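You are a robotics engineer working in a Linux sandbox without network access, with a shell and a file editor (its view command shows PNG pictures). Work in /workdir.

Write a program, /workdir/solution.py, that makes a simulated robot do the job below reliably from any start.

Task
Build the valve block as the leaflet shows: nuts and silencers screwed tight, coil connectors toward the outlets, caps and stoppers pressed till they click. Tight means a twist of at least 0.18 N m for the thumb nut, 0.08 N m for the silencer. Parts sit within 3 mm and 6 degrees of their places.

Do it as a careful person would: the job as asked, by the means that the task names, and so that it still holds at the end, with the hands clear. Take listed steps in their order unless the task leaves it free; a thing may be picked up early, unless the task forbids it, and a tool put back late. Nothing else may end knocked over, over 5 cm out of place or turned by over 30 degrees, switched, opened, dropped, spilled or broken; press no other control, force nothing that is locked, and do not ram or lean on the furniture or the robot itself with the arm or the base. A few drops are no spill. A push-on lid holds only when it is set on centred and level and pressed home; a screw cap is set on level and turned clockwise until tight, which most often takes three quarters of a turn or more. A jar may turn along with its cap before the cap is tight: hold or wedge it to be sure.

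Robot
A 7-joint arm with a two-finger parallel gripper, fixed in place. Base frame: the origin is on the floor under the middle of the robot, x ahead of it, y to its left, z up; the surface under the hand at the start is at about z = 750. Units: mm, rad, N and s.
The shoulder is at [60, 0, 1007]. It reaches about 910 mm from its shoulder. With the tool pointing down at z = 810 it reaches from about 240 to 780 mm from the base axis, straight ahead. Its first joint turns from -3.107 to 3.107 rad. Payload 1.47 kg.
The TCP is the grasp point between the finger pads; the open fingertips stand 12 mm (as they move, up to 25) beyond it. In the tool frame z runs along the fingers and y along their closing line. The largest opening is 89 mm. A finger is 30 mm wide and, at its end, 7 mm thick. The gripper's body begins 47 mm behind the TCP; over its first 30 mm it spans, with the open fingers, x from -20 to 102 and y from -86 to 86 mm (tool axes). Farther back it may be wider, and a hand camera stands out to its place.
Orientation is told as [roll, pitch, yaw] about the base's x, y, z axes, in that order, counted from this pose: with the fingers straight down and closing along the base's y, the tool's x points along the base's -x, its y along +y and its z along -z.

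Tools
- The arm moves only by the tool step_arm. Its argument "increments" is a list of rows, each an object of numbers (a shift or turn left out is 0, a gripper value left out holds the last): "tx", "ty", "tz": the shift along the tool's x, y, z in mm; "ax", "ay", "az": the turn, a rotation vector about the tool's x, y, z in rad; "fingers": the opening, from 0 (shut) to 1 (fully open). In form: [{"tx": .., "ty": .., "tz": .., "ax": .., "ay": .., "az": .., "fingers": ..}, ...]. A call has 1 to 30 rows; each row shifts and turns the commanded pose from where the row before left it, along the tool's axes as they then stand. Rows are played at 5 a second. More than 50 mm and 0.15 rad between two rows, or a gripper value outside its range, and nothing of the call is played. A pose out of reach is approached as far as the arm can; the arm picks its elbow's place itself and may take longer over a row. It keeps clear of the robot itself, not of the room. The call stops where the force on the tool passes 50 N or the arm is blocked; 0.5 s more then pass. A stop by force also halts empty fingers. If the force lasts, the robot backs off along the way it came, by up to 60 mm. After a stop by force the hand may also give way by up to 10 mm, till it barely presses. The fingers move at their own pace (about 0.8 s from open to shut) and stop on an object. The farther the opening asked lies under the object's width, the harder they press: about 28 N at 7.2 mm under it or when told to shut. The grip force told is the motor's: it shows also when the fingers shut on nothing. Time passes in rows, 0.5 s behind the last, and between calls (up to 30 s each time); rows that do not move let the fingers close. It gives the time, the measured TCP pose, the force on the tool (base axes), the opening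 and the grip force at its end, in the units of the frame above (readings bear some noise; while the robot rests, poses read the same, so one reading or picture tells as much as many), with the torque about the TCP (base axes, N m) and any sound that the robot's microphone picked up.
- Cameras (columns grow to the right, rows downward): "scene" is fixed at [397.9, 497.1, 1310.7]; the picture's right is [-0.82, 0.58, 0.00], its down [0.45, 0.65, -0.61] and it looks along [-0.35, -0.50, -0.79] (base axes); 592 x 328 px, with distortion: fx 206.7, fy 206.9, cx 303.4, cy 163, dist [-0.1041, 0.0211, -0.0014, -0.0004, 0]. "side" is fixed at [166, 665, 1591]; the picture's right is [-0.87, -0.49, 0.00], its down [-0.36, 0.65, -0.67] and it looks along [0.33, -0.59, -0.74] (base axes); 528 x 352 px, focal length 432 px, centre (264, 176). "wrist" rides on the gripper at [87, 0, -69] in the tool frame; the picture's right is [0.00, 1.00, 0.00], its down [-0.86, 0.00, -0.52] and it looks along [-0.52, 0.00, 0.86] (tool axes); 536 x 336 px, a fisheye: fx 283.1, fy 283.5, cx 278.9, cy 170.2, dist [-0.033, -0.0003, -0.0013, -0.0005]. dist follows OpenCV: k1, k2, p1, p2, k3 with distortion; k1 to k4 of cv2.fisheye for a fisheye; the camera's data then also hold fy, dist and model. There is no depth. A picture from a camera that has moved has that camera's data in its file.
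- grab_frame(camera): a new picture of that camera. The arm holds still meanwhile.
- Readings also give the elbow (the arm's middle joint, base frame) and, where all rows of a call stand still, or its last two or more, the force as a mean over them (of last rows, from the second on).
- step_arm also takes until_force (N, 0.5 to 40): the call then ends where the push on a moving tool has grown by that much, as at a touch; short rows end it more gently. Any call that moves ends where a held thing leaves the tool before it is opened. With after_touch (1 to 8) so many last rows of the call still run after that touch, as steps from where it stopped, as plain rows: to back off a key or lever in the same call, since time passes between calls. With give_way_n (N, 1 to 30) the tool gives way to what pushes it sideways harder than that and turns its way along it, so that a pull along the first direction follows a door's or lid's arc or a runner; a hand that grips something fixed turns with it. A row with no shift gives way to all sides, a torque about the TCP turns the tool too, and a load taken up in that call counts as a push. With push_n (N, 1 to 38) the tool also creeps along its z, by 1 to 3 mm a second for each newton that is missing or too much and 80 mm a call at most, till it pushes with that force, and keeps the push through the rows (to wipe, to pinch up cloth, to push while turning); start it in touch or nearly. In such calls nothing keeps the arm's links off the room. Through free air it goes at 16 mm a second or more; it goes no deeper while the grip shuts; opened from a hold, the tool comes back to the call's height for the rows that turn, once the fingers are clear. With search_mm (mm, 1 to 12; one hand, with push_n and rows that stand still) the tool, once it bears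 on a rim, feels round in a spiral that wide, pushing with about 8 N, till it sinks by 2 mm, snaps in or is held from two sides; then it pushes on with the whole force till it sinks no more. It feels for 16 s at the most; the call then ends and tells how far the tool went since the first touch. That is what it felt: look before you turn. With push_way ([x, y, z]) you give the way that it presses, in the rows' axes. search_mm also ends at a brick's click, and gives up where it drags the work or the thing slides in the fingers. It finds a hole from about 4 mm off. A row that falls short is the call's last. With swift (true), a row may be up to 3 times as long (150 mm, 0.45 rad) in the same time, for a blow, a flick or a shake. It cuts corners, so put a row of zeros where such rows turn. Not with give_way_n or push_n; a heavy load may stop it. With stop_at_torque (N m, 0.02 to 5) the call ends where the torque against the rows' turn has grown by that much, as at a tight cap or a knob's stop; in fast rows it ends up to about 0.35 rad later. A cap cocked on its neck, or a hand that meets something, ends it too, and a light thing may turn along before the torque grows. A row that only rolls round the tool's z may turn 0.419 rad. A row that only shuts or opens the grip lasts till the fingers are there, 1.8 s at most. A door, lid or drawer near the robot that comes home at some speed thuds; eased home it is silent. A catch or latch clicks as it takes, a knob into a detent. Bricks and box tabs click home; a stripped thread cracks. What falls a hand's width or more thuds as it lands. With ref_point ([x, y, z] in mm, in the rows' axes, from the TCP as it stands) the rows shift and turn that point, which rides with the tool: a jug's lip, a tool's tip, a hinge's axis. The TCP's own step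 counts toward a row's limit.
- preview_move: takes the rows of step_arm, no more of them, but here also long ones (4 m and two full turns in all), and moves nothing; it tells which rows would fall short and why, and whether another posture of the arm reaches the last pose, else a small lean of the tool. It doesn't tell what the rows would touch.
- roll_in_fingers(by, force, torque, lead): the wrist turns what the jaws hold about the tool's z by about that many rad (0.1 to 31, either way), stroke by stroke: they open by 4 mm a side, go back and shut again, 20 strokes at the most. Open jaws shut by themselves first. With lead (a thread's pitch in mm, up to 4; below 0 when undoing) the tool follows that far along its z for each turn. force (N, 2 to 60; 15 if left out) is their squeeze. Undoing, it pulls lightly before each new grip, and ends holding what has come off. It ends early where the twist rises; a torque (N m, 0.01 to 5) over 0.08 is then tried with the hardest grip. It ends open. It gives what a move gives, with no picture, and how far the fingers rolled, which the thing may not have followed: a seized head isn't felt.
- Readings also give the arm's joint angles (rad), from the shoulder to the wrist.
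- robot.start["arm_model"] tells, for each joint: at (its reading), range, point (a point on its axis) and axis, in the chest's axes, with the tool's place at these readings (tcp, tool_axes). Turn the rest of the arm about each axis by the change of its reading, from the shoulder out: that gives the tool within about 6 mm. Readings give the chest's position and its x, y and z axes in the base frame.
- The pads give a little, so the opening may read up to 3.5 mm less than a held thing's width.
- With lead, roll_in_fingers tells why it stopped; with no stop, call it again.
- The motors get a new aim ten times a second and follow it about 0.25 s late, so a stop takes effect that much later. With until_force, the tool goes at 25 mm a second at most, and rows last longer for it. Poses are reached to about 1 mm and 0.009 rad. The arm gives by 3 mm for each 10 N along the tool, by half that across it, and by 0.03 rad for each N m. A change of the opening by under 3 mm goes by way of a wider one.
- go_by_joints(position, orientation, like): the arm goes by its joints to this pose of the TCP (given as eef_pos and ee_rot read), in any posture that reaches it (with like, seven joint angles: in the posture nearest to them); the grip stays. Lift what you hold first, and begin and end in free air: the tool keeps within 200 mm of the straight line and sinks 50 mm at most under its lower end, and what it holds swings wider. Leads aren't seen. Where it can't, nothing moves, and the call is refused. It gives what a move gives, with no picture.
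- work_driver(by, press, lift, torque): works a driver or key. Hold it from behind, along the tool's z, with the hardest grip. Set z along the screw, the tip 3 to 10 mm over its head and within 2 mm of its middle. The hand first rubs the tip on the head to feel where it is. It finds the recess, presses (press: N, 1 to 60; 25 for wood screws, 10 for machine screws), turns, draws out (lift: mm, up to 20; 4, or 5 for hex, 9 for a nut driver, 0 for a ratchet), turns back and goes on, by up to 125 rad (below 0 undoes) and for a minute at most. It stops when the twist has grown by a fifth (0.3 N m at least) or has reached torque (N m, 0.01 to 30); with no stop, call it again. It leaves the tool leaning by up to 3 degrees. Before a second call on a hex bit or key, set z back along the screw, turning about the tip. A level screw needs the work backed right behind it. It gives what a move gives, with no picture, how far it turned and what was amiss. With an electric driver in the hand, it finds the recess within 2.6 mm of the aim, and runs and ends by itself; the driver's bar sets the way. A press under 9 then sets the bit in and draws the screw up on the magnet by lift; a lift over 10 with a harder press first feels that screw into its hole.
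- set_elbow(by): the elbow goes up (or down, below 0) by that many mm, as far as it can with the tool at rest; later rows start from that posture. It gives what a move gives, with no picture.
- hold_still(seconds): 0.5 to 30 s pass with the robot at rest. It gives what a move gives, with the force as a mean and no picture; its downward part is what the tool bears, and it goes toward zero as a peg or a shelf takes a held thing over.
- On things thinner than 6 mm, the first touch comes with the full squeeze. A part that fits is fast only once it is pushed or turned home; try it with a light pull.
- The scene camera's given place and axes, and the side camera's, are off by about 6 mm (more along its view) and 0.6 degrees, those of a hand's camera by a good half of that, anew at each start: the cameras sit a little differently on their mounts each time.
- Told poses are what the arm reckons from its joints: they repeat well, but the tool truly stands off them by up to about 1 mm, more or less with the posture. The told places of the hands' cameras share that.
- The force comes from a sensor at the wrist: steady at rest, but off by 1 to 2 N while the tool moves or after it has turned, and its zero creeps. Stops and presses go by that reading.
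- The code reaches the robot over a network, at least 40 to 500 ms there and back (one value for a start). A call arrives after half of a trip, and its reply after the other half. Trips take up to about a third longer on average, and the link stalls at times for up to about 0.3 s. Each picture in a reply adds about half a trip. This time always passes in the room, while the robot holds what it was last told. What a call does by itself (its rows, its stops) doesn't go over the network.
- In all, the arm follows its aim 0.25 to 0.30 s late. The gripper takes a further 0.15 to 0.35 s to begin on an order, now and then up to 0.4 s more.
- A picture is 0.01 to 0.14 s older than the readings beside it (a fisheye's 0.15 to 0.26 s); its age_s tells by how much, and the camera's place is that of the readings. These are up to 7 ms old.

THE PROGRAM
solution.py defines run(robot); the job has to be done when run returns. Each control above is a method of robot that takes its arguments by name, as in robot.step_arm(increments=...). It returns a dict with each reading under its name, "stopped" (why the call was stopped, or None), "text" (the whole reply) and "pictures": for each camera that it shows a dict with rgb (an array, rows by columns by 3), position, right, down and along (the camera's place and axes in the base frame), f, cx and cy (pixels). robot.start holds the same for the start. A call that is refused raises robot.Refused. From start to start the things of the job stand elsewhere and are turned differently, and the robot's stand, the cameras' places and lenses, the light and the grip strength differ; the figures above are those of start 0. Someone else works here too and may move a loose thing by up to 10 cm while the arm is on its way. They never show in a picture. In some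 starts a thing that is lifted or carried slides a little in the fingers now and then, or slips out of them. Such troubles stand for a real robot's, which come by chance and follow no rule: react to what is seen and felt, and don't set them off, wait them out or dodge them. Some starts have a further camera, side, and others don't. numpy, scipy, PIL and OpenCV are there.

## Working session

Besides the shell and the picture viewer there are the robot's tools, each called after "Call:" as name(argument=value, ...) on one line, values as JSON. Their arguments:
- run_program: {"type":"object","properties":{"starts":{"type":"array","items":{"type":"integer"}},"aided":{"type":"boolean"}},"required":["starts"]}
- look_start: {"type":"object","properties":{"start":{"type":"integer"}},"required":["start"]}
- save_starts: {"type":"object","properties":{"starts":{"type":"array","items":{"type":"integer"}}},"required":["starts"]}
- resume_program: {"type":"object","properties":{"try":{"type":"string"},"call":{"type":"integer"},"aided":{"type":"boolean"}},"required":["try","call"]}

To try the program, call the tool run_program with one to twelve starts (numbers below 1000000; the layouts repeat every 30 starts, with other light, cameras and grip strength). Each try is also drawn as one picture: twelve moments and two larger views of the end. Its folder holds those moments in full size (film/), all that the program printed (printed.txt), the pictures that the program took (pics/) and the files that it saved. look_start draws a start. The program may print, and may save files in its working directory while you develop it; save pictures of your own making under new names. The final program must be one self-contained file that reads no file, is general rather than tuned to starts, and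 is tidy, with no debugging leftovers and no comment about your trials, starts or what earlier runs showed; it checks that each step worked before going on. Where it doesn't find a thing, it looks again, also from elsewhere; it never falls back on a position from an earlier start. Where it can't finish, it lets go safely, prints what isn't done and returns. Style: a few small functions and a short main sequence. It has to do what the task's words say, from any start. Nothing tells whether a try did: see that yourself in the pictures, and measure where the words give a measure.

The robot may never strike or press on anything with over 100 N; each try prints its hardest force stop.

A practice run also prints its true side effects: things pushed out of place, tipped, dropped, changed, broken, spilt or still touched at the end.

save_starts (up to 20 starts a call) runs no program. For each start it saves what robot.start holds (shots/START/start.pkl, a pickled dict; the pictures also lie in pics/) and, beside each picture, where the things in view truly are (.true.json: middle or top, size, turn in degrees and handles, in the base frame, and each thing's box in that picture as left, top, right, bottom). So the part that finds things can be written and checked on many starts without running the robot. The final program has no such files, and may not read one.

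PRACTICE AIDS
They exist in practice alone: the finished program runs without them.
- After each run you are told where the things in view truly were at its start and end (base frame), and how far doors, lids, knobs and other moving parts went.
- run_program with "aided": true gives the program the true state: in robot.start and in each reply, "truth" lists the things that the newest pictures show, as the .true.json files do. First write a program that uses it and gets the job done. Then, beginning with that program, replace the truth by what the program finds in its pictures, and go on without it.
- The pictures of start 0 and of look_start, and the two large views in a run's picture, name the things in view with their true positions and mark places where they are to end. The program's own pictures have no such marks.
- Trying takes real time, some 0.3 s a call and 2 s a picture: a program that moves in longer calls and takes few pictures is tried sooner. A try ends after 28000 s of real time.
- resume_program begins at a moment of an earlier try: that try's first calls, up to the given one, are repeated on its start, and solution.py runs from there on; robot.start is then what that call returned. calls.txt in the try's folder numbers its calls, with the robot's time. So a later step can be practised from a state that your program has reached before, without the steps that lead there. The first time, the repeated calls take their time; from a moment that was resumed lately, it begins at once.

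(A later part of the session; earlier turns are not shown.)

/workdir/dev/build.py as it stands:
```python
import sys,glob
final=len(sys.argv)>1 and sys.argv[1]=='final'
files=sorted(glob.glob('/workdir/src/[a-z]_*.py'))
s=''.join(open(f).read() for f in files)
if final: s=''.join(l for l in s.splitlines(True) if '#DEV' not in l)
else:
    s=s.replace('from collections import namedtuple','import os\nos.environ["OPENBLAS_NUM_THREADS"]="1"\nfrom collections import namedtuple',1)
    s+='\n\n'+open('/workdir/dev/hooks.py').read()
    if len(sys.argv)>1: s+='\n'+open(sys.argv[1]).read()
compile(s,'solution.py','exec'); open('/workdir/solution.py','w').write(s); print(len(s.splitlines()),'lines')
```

```bash
cd /workdir && python3 dev/build.py final && awk 'length>120' solution.py | wc -l; grep -n "DEV\|log(\|open(\|imwrite\|pickle\|truth" solution.py; wc -l solution.py; python3 -m pyflakes solution.py 2>&1 | head; sed -n 1,560p solution.py
```

```text
1639 lines
0
334:    red, green, blue = np.moveaxis(np.log(colours + 4), -1, 0)
1639 solution.py
python3.13: No module named pyflakes
"""Builds the valve block as its leaflet shows, seeing through the wrist camera.

Lengths are mm, angles rad, forces N. A pose is a 4x4 matrix in the base frame.
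"""
from collections import namedtuple
from contextlib import suppress
from functools import cache
from itertools import product

import cv2
import numpy as np
from scipy.optimize import least_squares
from scipy.spatial.transform import Rotation

cv2.setNumThreads(1)
RNG = np.random.default_rng(0)
TABLE = 750.0
UP = np.array([0.0, 0.0, 1.0])


class Trouble(Exception):
    """A step did not work out."""


# ---------------------------------------------------------------- geometry

def turn(vector):
    return Rotation.from_rotvec(vector).as_matrix()


def frame(place=(0, 0, 0), axes=np.eye(3)):
    """A pose, or a stack of poses."""
    place = np.asarray(place, float)
    pose = np.zeros(np.broadcast_shapes(place.shape[:-1], axes.shape[:-2]) + (4, 4))
    pose[..., :3, :3], pose[..., :3, 3], pose[..., 3, 3] = axes, place, 1
    return pose


def level(x, y, z, yaw=0.0):
    return frame([x, y, z], turn([0, 0, yaw]))


def raised(pose, height):
    return frame(np.multiply.outer(height, UP)) @ pose


def put(pose, points):
    return np.asarray(points) @ pose[..., :3, :3].swapaxes(-1, -2) + pose[..., None, :3, 3]


def unit(vectors):
    return vectors / (np.linalg.norm(vectors, axis=-1, keepdims=True) + 1e-12)


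def apart(a, b):
    return np.linalg.norm(a[..., :3, 3] - b[..., :3, 3], axis=-1)


def angle_between(a, b):
    return Rotation.from_matrix(b[:3, :3] @ a[:3, :3].T).magnitude()


def between(a, b, share):
    """The pose that share of the way from a to b."""
    spin = Rotation.from_matrix(b[:3, :3] @ a[:3, :3].T).as_rotvec()
    return frame(a[:3, 3] + share * (b - a)[:3, 3], turn(share * spin) @ a[:3, :3])


def yaw_of(pose):
    return np.arctan2(pose[1, 0], pose[0, 0])


def wrap(angle):
    return (angle + np.pi) % (2 * np.pi) - np.pi


def swing(a, b):
    """The shortest turn, as a rotation vector, that takes direction a to b."""
    axis = np.cross(a, b)
    return unit(axis + [1e-9, 0, 0]) * np.arctan2(np.linalg.norm(axis), np.dot(a, b))


def grid(*axes):
    return np.stack(np.meshgrid(*axes, indexing="ij"), -1).astype(float)


def spread(half, step):
    """The middles of cells of about that size between -half and half."""
    count = max(1, round(2 * half / step))
    return (np.arange(count) + 0.5) * 2 * half / count - half


# ---------------------------------------------------------------- solids

MAT, GREY, RED, BLUE, BLACK, YELLOW, GREEN, TAN, BRASS, STEEL, HOLE, WHITE, ANY = range(13)
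Solid = namedtuple("Solid", "round pose half paint")


def box(x, y, z, paint=ANY):
    """A box from three ranges; a single number is a size about zero."""
    low, high = np.array([(-r / 2, r / 2) if np.isscalar(r) else r for r in (x, y, z)], float).T
    return Solid(False, frame((low + high) / 2), abs(high - low) / 2, paint)


def rod(width, z, paint=ANY, at=(0, 0)):
    return Solid(True, frame([*at, np.mean(z)]), np.array([width, width, z[1] - z[0]]) / 2, paint)


def hole(width, z, at=(0, 0), paint=HOLE):
    return rod(width, (z - 0.15, z + 0.15), paint, at)


def slab(x, y, height, top=GREY, flanks=STEEL):
    """A block whose top is the plane z = 0."""
    return [box(x, y, (-height, -0.3), flanks), box(x, y, (-0.3, 0), top)]


def moved(solids, pose):
    return [s._replace(pose=pose @ s.pose) for s in solids]


def cast(solids, origins, rays):
    """How far each ray goes till it meets a solid, and that solid's paint."""
    origins, rays = (np.asarray(a, np.float32) for a in np.broadcast_arrays(origins, rays))
    shape, origins, rays = rays.shape[:-1], origins.reshape(-1, 3), rays.reshape(-1, 3)
    depth, paint = np.full(len(rays), 1e4, np.float32), np.full(len(rays), ANY)
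    along, square = (origins * rays).sum(1), (origins * origins).sum(1)
    for s in solids:
        middle, axes, half = (np.float32(a) for a in (s.pose[:3, 3], s.pose[:3, :3], s.half))
        miss = square - 2 * (origins @ middle) + middle @ middle - (rays @ middle - along) ** 2
        near = np.flatnonzero(miss < half @ half + 4)
        o, d = axes.T @ (origins[near] - middle).T, axes.T @ rays[near].T + np.float32(1e-7)
        reach = half[:, None] / abs(d)
        enter, leave = -o / d - reach, -o / d + reach
        if s.round:
            a = d[0] ** 2 + d[1] ** 2
            b = (o[0] * d[0] + o[1] * d[1]) / a
            chord = half[0] ** 2 / a - ((o[0] * d[1] - o[1] * d[0]) / a) ** 2
            chord = np.sign(chord) * np.sqrt(abs(chord))
            enter[:2], leave[:2] = -b - chord, -b + chord
        enter, leave = enter.max(0), leave.min(0)
        hit = (enter < leave) & (leave > 0) & (enter < depth[near])
        depth[near[hit]], paint[near[hit]] = enter[hit], s.paint
    return depth.reshape(shape), paint.reshape(shape)


def ring(radius, step):
    angle = spread(np.pi, min(step / radius, 0.6))
    return np.stack([np.cos(angle), np.sin(angle), 0 * angle], 1)


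def skin(s, step):
    """Points on a solid's surface, and their normals scaled by the area each stands for."""
    if s.round:
        radius, half = s.half[0], s.half[2]
        out, heights = ring(radius, step), spread(half, step)
        faces = [(out * radius + UP * z, out * 4 * np.pi * radius * half / len(heights)) for z in heights]
        bands = radius / 2 + spread(radius / 2, step)
        faces += [(ring(r, step) * r + UP * half * side, UP * side * 2 * np.pi * r * radius / len(bands))
                  for r in bands for side in (-1, 1)]
    else:
        faces = [(grid(*[[side * h] if i == axis else spread(h, step) for i, h in enumerate(s.half)]).reshape(-1, 3),
                  np.eye(3)[axis] * side * 4 * s.half.prod() / s.half[axis]) for axis in range(3) for side in (-1, 1)]
    normals = np.concatenate([np.broadcast_to(n / len(p), p.shape) for p, n in faces])
    return put(s.pose, np.concatenate([p for p, _ in faces])), normals @ s.pose[:3, :3].T


def outline(s, step):
    """Points on a solid's edges (a rod's flanks as seen from x), and the stretch of edge at each."""
    if s.round:
        radius, half = s.half[0], s.half[2]
        out = ring(radius, step)
        lines = [(out * radius + UP * z, np.cross(UP, out) * 2 * np.pi * radius)
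                 for z in ((-half, half) if half > 0.5 else (0,))]
        lines += [(grid([0], [y], spread(half, step)).reshape(-1, 3), UP * 2 * half)
                  for y in (-radius, radius) if half > 0.5]
    else:
        lines = [(grid(*[spread(h, step) if i == axis else (-h, h) for i, h in enumerate(s.half)]).reshape(-1, 3),
                  np.eye(3)[axis] * 8 * s.half[axis]) for axis in range(3)]
    tangents = np.concatenate([np.broadcast_to(t / len(p), p.shape) for p, t in lines])
    return put(s.pose, np.concatenate([p for p, _ in lines])), tangents @ s.pose[:3, :3].T


def gathered(sampler, solids, step):
    return [np.concatenate(column) for column in zip(*[sampler(s, step) for s in solids])]


# ---------------------------------------------------------------- the things of the job
# A fixture's frame lies in its top face, x away from the robot.

BORES = [(21, y) for y in (-81, -27, 27, 81)]
STUDS = [(21, y) for y in (-124, 124)]
EXHAUSTS = [(-27, y) for y in (-108, 108)]
TEST_PORTS = [(-27, y) for y in (-27, 27)]

BLOCK = (slab(90.4, 284.5, 32) + [box(42, 330, (-32, -26), STEEL)]
         + [hole(w, 0, at, STEEL) for w, places in ((15.4, BORES), (9.6, EXHAUSTS), (7.8, TEST_PORTS)) for at in places]
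         + [rod(w, (0.5, top), STEEL, at) for at in STUDS for w, top in ((14, 4), (8, 21))]
         + [box((-57, -45), (y - 8, y + 8), (-24, -8)) for _, y in BORES])
RACK = slab(181, 210.5, 24) + [hole(w, 0, (x, y), STEEL) for y in (-78, -26, 26, 78) for x, w in ((58, 16), (0, 10))]
TRAY = slab(200.5, 210, 16)
REST = [box(58, 204, (-22, -18), STEEL)] + [box(54, (y - 6, y + 6), (-22, -6), STEEL) for y in (-100, 100)]
LEAFLET = moved(slab(303, 421, 120, ANY, ANY), frame([151.5, 0, 0]))
GROUND = [box((280, 1000), 2000, (TABLE - 10, TABLE), MAT)]

QUARTERS = Rotation.create_group("O").as_matrix()
FLIP = np.diag([1.0, -1.0, -1.0])


class Kind:
    """A sort of part, upright; the fingers grip its first solid.

    stances: the ways it rests on a table, as (tilt vector, height of its origin, regrasps till upright).
    tips: the height of the fingertips on it when it is fitted.
    jaws: turns that take the y axis to a line along which the fingers may close; on a round part they close
        across it or, as it lies, from end to end.
    alike: how many turns about its z leave it the same.
    topples: further stances to let it go in, from which it sinks into one of the others.
    """

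    def __init__(self, name, paint, solids, stances, tips, jaws=None, alike=48, topples=()):
        self.name, self.paint, self.solids, self.stances, self.tips = name, paint, solids, stances, tips
        self.round, self.width, self.topples = solids[0].round, 2 * solids[0].half[0], topples
        self.jaws = jaws or [np.eye(3), turn(stances[1][0]).T @ turn(UP * np.pi / 2)]
        self.symmetries = frame(axes=turn(np.outer(np.arange(alike) * 2 * np.pi / alike, UP)))
        self.points = gathered(skin, solids, 3)[0]
        self.size = np.linalg.norm(self.points, axis=1).max()


Part = namedtuple("Part", "kind pose stance score quality", defaults=(0, 0, 1))


def round_stances(half, lying_tilt, lying_height):
    return [((0, 0, 0), half, 0), ((0, lying_tilt, 0), lying_height, 1), ((0, np.pi, 0), half, 2)]


def coil(name, paint):
    solids = [box(30, 30, 30, paint), box((-21, -15), 22, 20, WHITE), hole(13, 15), hole(13, -15)]
    solids += [box((-27, -21), (y - 0.6, y + 0.6), 6, BRASS) for y in (-6, 0, 6)]
    stances = [((0, 0, 0), 15, 0), ((0, np.pi / 2, 0), 15, 1), ((np.pi / 2, 0, 0), 15, 2), ((-np.pi / 2, 0, 0), 15, 2)]
    jaws = [np.eye(3), turn([np.pi / 2, 0, 0])]
    jaws += [flat @ turn([0, 0, angle]) for flat in jaws for angle in (-0.8, -0.45, 0.45, 0.8)]
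    jaws += list(turn([[0.8, 0, 0], UP * np.pi / 2]))
    return Kind(name, paint, solids, stances, 0, jaws + list(FLIP @ jaws), 1)


CARTRIDGE = Kind("cartridge", BRASS, [rod(12, (-12, 34), STEEL), rod(24, (-16, -12), BRASS),
                                      rod(14, (-34, -16), BRASS)], round_stances(34, 1.70, 10.4), 9)
NUT = Kind("thumb nut", BLACK, [rod(27.4, (-3, 8), BLACK), rod(16, (-8, -3), BLACK), hole(8, 8), hole(8, -8)],
           round_stances(8, np.pi / 2, 13.7), -3.5)
SILENCER = Kind("silencer", TAN, [rod(18, (-5, 18.5), TAN), rod(19.4, (-12.5, -5), BRASS),
                                  rod(9.5, (-18.5, -12.5), BRASS)], round_stances(18.5, 1.59, 9.2), 0)
STOPPER = Kind("stopper", GREEN, [rod(16, (-5, 17), GREEN), rod(8, (-17, -5), GREEN)],
               round_stances(17, np.pi / 2, 8), 0)
CAP = Kind("cap", YELLOW, [rod(21, (-7, 7), YELLOW), hole(12, -7)], round_stances(7, 1.53, 10.4), -4.5,
           topples=[((0, 1.83, 0), 12, 1)])
BLUE_COIL, BLACK_COIL = coil("blue coil", BLUE), coil("black coil", BLACK)
KINDS = [CARTRIDGE, NUT, SILENCER, STOPPER, BLUE_COIL, BLACK_COIL, CAP]
PLATE = Kind("plate", RED, slab(34, 280, 6, RED, RED) + [hole(13, 0, (0, y), ANY) for _, y in BORES]
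             + [hole(8.6, 0, (0, y), ANY) for _, y in STUDS], [((0, 0, 0), 6, 0)], -7, [turn(UP * np.pi / 2)], 2)
SCREWS = {NUT: (1.25, 0.24), SILENCER: (0.91, 0.12)}  # lead in mm, torque in N m
SNAPS = (STOPPER, CAP)


def hand_solids(opening):
    """The gripper, its camera and the wrist in the tool frame; first the two fingers, then the ribs on their backs."""
    tip, y = fingertip(opening), opening / 2
    links = [(30, 7, (-38, 0)), (12, 15, (-38, -8)), (30, 20, (-55, -38)), (30, 35, (-72, -55))]
    return ([box(x, (side * y, side * (y + thick)), np.add(z, tip)) for x, thick, z in links for side in (-1, 1)]
            + [box(40, 2 * min(86, y + 55), (-80, -47)), box(80, 130, (-160, -80)), box((-62, 0), 70, (-130, -85)),
               box((20, 107), 34, (-100, -66)), rod(100, (-300, -160))])


def fingertip(opening):
    """How far the fingertips stand beyond the TCP."""
    return np.interp(opening, [0, 13, 27, 40, 53, 70, 89], [24.7, 25, 24.8, 23.8, 22, 18.5, 12])


# ---------------------------------------------------------------- pictures

def pick(image, x, y, outside=0):
    """The image's values at those columns and rows."""
    x, y = np.atleast_2d(np.float32(x), np.float32(y))
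    return cv2.remap(image, x, y, cv2.INTER_LINEAR, borderValue=outside)


def blur(image, sigma):
    return cv2.GaussianBlur(image, (0, 0), sigma)


MOUNT = frame([86.8, 0, -70], turn([-0.4255, -0.4263, 1.529]))  # the wrist camera in the tool frame, roughly


class Picture:
    """A wrist picture. The camera's exact mount and its tone of grey are measured anew at each survey."""
    mount, grey = MOUNT, np.zeros(3)

    def __init__(self, shot, tool, opening):
        self.rgb, self.tool, self.opening = shot["rgb"], tool, opening
        self.focal, self.middle = np.array([shot["f"], shot["fy"]]), np.array([shot["cx"], shot["cy"]])
        self.lens = np.r_[shot["dist"][3::-1], 1]

    @property
    def camera(self):
        return self.tool @ Picture.mount

    def project(self, points):
        camera = self.camera
        q = (points - camera[:3, 3]) @ camera[:3, :3]
        side = np.hypot(q[..., 0], q[..., 1]) + 1e-9
        angle = np.minimum(np.arctan2(side, q[..., 2]), 1.5)
        return q[..., :2] * (angle * np.polyval(self.lens, angle ** 2) / side)[..., None] * self.focal + self.middle

    def covers(self, pixels, margin=3):
        size = np.array(self.rgb.shape[1::-1])
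        inside = ((pixels > margin) & (pixels < size - 1 - margin)).all(-1)
        return inside & (np.linalg.norm(pixels - self.middle, axis=-1) < 272 - margin)

    def look(self, points, solids):
        """Colours along the rays to those points, and the depth and paint of what is known there."""
        eye, pixels = self.camera[:3, 3], self.project(points)
        fingers = moved(hand_solids(self.opening)[:9], self.tool)
        depth, paint = cast(solids + fingers, eye, unit(points - eye))
        depth[~self.covers(pixels)] = 0
        colours = pick(np.float32(self.rgb), pixels[..., 0], pixels[..., 1])
        return colours, depth, paint

    def sees(self, points, depth, slack=2):
        return depth > np.linalg.norm(points - self.camera[:3, 3], axis=-1) - slack


def tones(colours):
    """Log red over green, log blue over green, and log brightness."""
    red, green, blue = np.moveaxis(np.log(colours + 4), -1, 0)
    return np.stack([red - green, blue - green, (red + green + blue) / 3], -1)


# Each paint, relative to the fixtures' grey: a line of hues from ... to, its width, a range of brightness.
PAINTS = {
    MAT: ((-0.37, -0.20), (-0.24, -0.15), 0.01, (-1.3, 0.2)),
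    GREY: ((0.0, 0.0), (0.0, 0.01), 0.01, (-0.35, 0.6)),
    RED: ((0.8, -0.14), (1.4, -0.14), 0.05, (-2.5, 0.3)),
    BLUE: ((-0.8, 0.66), (-0.35, 0.52), 0.05, (-2.0, 0.3)),
    BLACK: ((0.0, 0.0), (-0.08, -0.04), 0.01, (-4.0, -0.55)),
    YELLOW: ((0.18, -0.9), (0.24, -1.6), 0.02, (-1.2, 0.3)),
    GREEN: ((-0.6, -0.43), (-1.05, -0.65), 0.02, (-1.5, 0.2)),
    TAN: ((0.25, -0.42), (0.32, -0.58), 0.02, (-1.3, 0.2)),
    BRASS: ((0.19, -0.58), (0.14, -0.85), 0.05, (-1.8, 0.4)),
    STEEL: ((0.0, 0.0), (-0.16, -0.12), 0.04, (-4.0, 1.0)),
    HOLE: ((0.0, 0.0), (0.0, 0.01), 9.0, (-5.0, -1.45)),
    WHITE: ((0.0, -0.03), (0.0, -0.09), 0.01, (-0.5, 0.7)),
    ANY: ((0.0, 0.0), (0.0, 0.01), 9.0, (-9.0, 9.0)),
}


def unlike(tone, paint):
    """How far tones are from a paint."""
    start, end, width, (dark, bright) = PAINTS[paint]
    line, hue = np.float32(end) - np.float32(start), tone[..., :2] - np.float32(start)
    hue = hue - np.clip(hue @ line / (line @ line), 0, 1)[..., None] * line
    off_hue = np.maximum(np.hypot(hue[..., 0], hue[..., 1]) - width, 0)
    return np.hypot(off_hue, 0.4 * (tone[..., 2] - np.clip(tone[..., 2], dark, bright)))


def evidence(colours, known):
    """A function that tells, from -1 to 1, where a paint explains the colours better than the known paints."""
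    tone = tones(colours) - np.float32(Picture.grey)
    rival = np.full(known.shape, 0.35, np.float32)
    for paint in np.unique(known):
        near = cv2.dilate(np.uint8(known == paint), np.ones((3, 3))) > 0
        rival[near] = np.minimum(rival[near], unlike(tone[near], paint))

    @cache
    def for_paint(paint):
        miss = unlike(tone, paint)
        return (rival - miss) / (rival + miss + 0.1)
    return for_paint


# ---------------------------------------------------------------- finding the fixtures

CELL = 4
PLAN = grid(np.arange(280, 960, CELL), np.arange(-800, 800, CELL), [0])[:, :, 0]


def redness(pictures, z):
    """The table seen from above: how much redder than the mat each cell at that height is."""
    points, layers = PLAN + UP * z, []
    for picture in pictures:
        colours, depth, _ = picture.look(points, [])
        layers.append(np.where(picture.sees(points, depth), tones(colours)[..., 0], np.nan))
    layers = np.sort(layers, 0)
    median = np.take_along_axis(layers, np.isfinite(layers).sum(0, keepdims=True) // 2, 0)[0]
    return median - np.nanpercentile(median[(PLAN[..., 0] < 800) & (abs(PLAN[..., 1]) < 450)], 25)


def find_rectangle(mask, size, z, yaws=np.arange(-0.48, 0.5, 0.04)):
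    """The pose at which a rectangle stands out best in a plan mask, and by how much."""
    cells = int(np.hypot(*size) / 2 + 20) // CELL
    span, matches = CELL * np.arange(-cells, cells + 1), []
    for yaw in yaws:
        beyond = (abs(grid(span, span) @ turn([0, 0, yaw])[:2, :2]) - np.array(size) / 2).max(-1)
        inner, rim = beyond < 0, abs(beyond - 10) < 10
        contrast = cv2.filter2D(np.float32(mask), -1, np.float32(inner / inner.sum() - rim / rim.sum()))
        x, y, _ = PLAN.reshape(-1, 3)[contrast.argmax()]
        matches.append((level(x, y, z, yaw), contrast.max()))
    return max(matches, key=lambda match: match[1])


def find_edges(picture, points, tangents, reach):
    """The strongest edge across each model edge: its pixel, its normal and a weight."""
    pixels = picture.project(points)
    along = unit(picture.project(points + 0.1 * unit(tangents)) - pixels)
    normal, steps = along[:, ::-1] * [1, -1], np.arange(-reach - 1, reach + 1.1, 0.5)
    image, across = blur(np.float32(picture.rgb), 0.7), pixels[:, None] + normal[:, None] * steps[:, None]
    profile = sum(pick(image, *np.moveaxis(across + k * along[:, None], -1, 0)) for k in (-1, 0, 1)) / 3
    slope, steps = np.linalg.norm(profile[:, 2:] - profile[:, :-2], axis=2), steps[1:-1]
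    peak = (slope * np.exp(-0.5 * (steps / reach) ** 2))[:, 1:-1].argmax(1) + 1
    a, b, c = (slope[np.arange(len(peak)), peak + k] for k in (-1, 0, 1))
    offset = steps[peak] + 0.5 * np.clip(0.5 * (a - c) / np.minimum(a - 2 * b + c, -1e-6), -1, 1)
    return pixels + normal * offset[:, None], normal, np.minimum(b / 15, 1) * (b > 4)


FLAT, LEVEL, ANY_POSE = [0, 1, 5], [0, 1, 2, 5], [0, 1, 2, 3, 4, 5]


def fit_edges(pictures, solids, pose, free, reaches=(12, 8, 5, 3, 2), calibrate=False):
    """Moves a pose till the edges of its face z = 0 meet those in the pictures; tells the share that do.

    free picks out of three shifts and three turns. calibrate fits the camera's mount too.
    """
    points, tangents = gathered(outline, [s for s in solids if s.half[2] < 0.5], 5)
    mount, values = Picture.mount, np.zeros(len(free) + 6 * calibrate)

    def shifted(values):
        step = np.zeros(6)
        step[free] = values[:len(free)]
        if calibrate:
            Picture.mount = mount @ frame(values[-6:-3], turn(values[-3:] / 200))
        return pose @ frame(step[:3], turn(step[3:] / 200))

    def misses(values, found):
        placed = put(shifted(values), points)
        return np.concatenate([((p.project(placed[seen]) - pixels) * normal).sum(1) * weight
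                               for p, seen, pixels, normal, weight in found] + [0.03 * values])

    for reach in reaches:
        now = shifted(values)
        placed, along = put(now, points), tangents @ now[:3, :3].T
        shown = [(p, p.sees(placed, p.look(placed[None], [])[1][0])) for p in pictures]
        found = [(p, seen, *find_edges(p, placed[seen], along[seen], reach)) for p, seen in shown if seen.any()]
        values = least_squares(misses, values, args=(found,), loss="cauchy", f_scale=reach / 4, ftol=1e-4).x
    weights = np.concatenate([f[-1] for f in found] + [0 * values])
    return shifted(values), np.mean(abs(misses(values, found)) < weights)


def is_grey(red):
    return (red > 0.17) & (red < 0.8)


def find_block(pictures):
    """The block's pose; the camera's mount and its tone of grey are measured on it."""
    pose, _ = find_rectangle(is_grey(redness(pictures, TABLE + 30)), (91, 286), TABLE + 32)
    pose, _ = fit_edges(pictures, BLOCK, pose, FLAT, (12, 8, 5))
    pose, met = fit_edges(pictures, BLOCK, pose, FLAT, (8, 5, 3, 2), calibrate=True)
    if met < 0.7:
        raise Trouble("the block was not found")
    top = put(pose, grid(spread(35, 10), spread(130, 10), [0])[:, :, 0])
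    looks = [picture.look(top, moved(BLOCK, pose)) for picture in pictures]
    Picture.grey = np.median(np.concatenate([tones(c)[(paint == GREY) & (d > 0)] for c, d, paint in looks]), 0)
    return pose


def find_slab(pictures, mask, solids):
    """The pose of the rack or the tray."""
    pose, _ = find_rectangle(mask, 2 * solids[0].half[:2] + 10, TABLE + 2 * solids[0].half[2] + 0.3)
    pose, met = fit_edges(pictures, solids[:2], pose, FLAT, (16, 12, 8, 5, 3, 2))
    if met < 0.55:
        raise Trouble("the rack or the tray was not found")
    return pose


def find_leaflet(pictures, mask):
    """The pose of the middle of the leaflet's lower edge; x runs up its slope."""
    slope = turn([0, -1.07, 0])
    pose, _ = find_rectangle(mask, (80, 421), TABLE + 4)
    pose, _ = fit_edges(pictures, LEAFLET, pose @ frame([-40, 0, 0], slope), ANY_POSE)
    foot = level(*pose[:2, 3], TABLE + 2, yaw_of(pose @ frame(axes=slope.T)))
    slid = [foot @ frame([0, y, 0], slope) for y in spread(150, 12)]  # the mask tells little of where it ends
    pose, met = max((fit_edges(pictures, LEAFLET, p, ANY_POSE, (8, 5, 3, 2)) for p in slid), key=lambda fit: fit[1])
    if met < 0.6:
        raise Trouble("the leaflet was not found")
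    return pose


def find_plate(pictures):
    """The plate, wherever it lies."""
    finds = [find_rectangle(redness(pictures, z) > 0.8, (34, 280), z, spread(np.pi / 2, 0.06))
             for z in TABLE + np.array([8, 22, 45, 85])]
    pose, met = fit_edges(pictures, PLATE.solids, max(finds, key=lambda find: find[1])[0], ANY_POSE)
    flat = pose[2, 2] > np.cos(0.05)
    if flat:
        pose, met = fit_edges(pictures, PLATE.solids, level(*pose[:3, 3], yaw_of(pose)), LEVEL, (3, 2))
    if met < 0.6:
        raise Trouble("the plate was not found")
    return Part(PLATE, pose, 0 if flat else None, met, met)


def drawn_coils(leaflet):
    """Where the leaflet's view from above shows the coil of each bore."""
    return put(leaflet, [[61.2, 0.57 * y - 101.5, 0] for _, y in BORES])


def read_coils(pictures, leaflet):
    """The kind of coil that the leaflet shows on each bore."""
    patch = grid(spread(9, 1), spread(9, 1), [0])[:, :, 0] @ leaflet[:3, :3].T
    points, readings = drawn_coils(leaflet)[:, None, None] + patch, []
    for picture in pictures:
        colours, depth, _ = picture.look(points.reshape(-1, len(patch), 3), [])
        hue = (tones(colours) - Picture.grey)[..., 1].reshape(len(BORES), -1)
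        shown = picture.sees(points, depth.reshape(points.shape[:-1])).all((1, 2)) & (hue.min(1) < -0.5)
        readings.append(np.where(shown, np.percentile(hue, 85, axis=1), np.nan))
    blue = np.ma.median(np.ma.masked_invalid(readings), 0).filled(np.nan)
    low, high = np.sort(blue)[1:3]
    if np.isnan(blue).any() or high - low < 0.15:
        raise Trouble("the leaflet could not be read")
    return [BLUE_COIL if b > low else BLACK_COIL for b in blue]


# ---------------------------------------------------------------- finding the parts

class Relief:
    """The height of the solids' tops over a patch of the table."""

    def __init__(self, solids, middle, reach, cell):
        self.cell, self.corner = cell, np.asarray(middle)[:2] - reach
        count = np.broadcast_to(np.ceil(2 * np.asarray(reach) / cell).astype(int) + 1, 2)
        self.heights = np.full(count, TABLE, np.float32)
        for s in solids:
            box_reach = (abs(s.pose[:3, :3]) @ s.half)[:2]
            low, high = (np.clip((s.pose[:2, 3] + k * box_reach - self.corner) / cell + 1 + k, 0, count).astype(int)
                         for k in (-1, 1))
            if s.paint != MAT and (high > low).all():
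                cells = grid(range(low[0], high[0]), range(low[1], high[1]), [0])[:, :, 0] * cell
                window = self.heights[low[0]:high[0], low[1]:high[1]]
                np.maximum(window, 1200 - cast([s], cells + [*self.corner, 1200], -UP)[0], out=window)
        self.widened = {}

    def under(self, points, margin=0):
        """The greatest height within the margin of each point; the least, if the margin is below 0."""
        if margin not in self.widened:
            size = 2 * round(abs(margin) / self.cell) + 1
            disc = cv2.getStructuringElement(cv2.MORPH_ELLIPSE, (size, size))
            self.widened[margin] = (cv2.dilate if margin > 0 else cv2.erode)(self.heights, disc)
        row, column = (np.clip((points[..., i] - self.corner[i]) / self.cell + 0.5, 0, self.heights.shape[i] - 1)
                       .astype(np.int32) for i in (0, 1))
        return self.widened[margin][row, column]


Model = namedtuple("Model", "points normals paints tangents ways shown")
```

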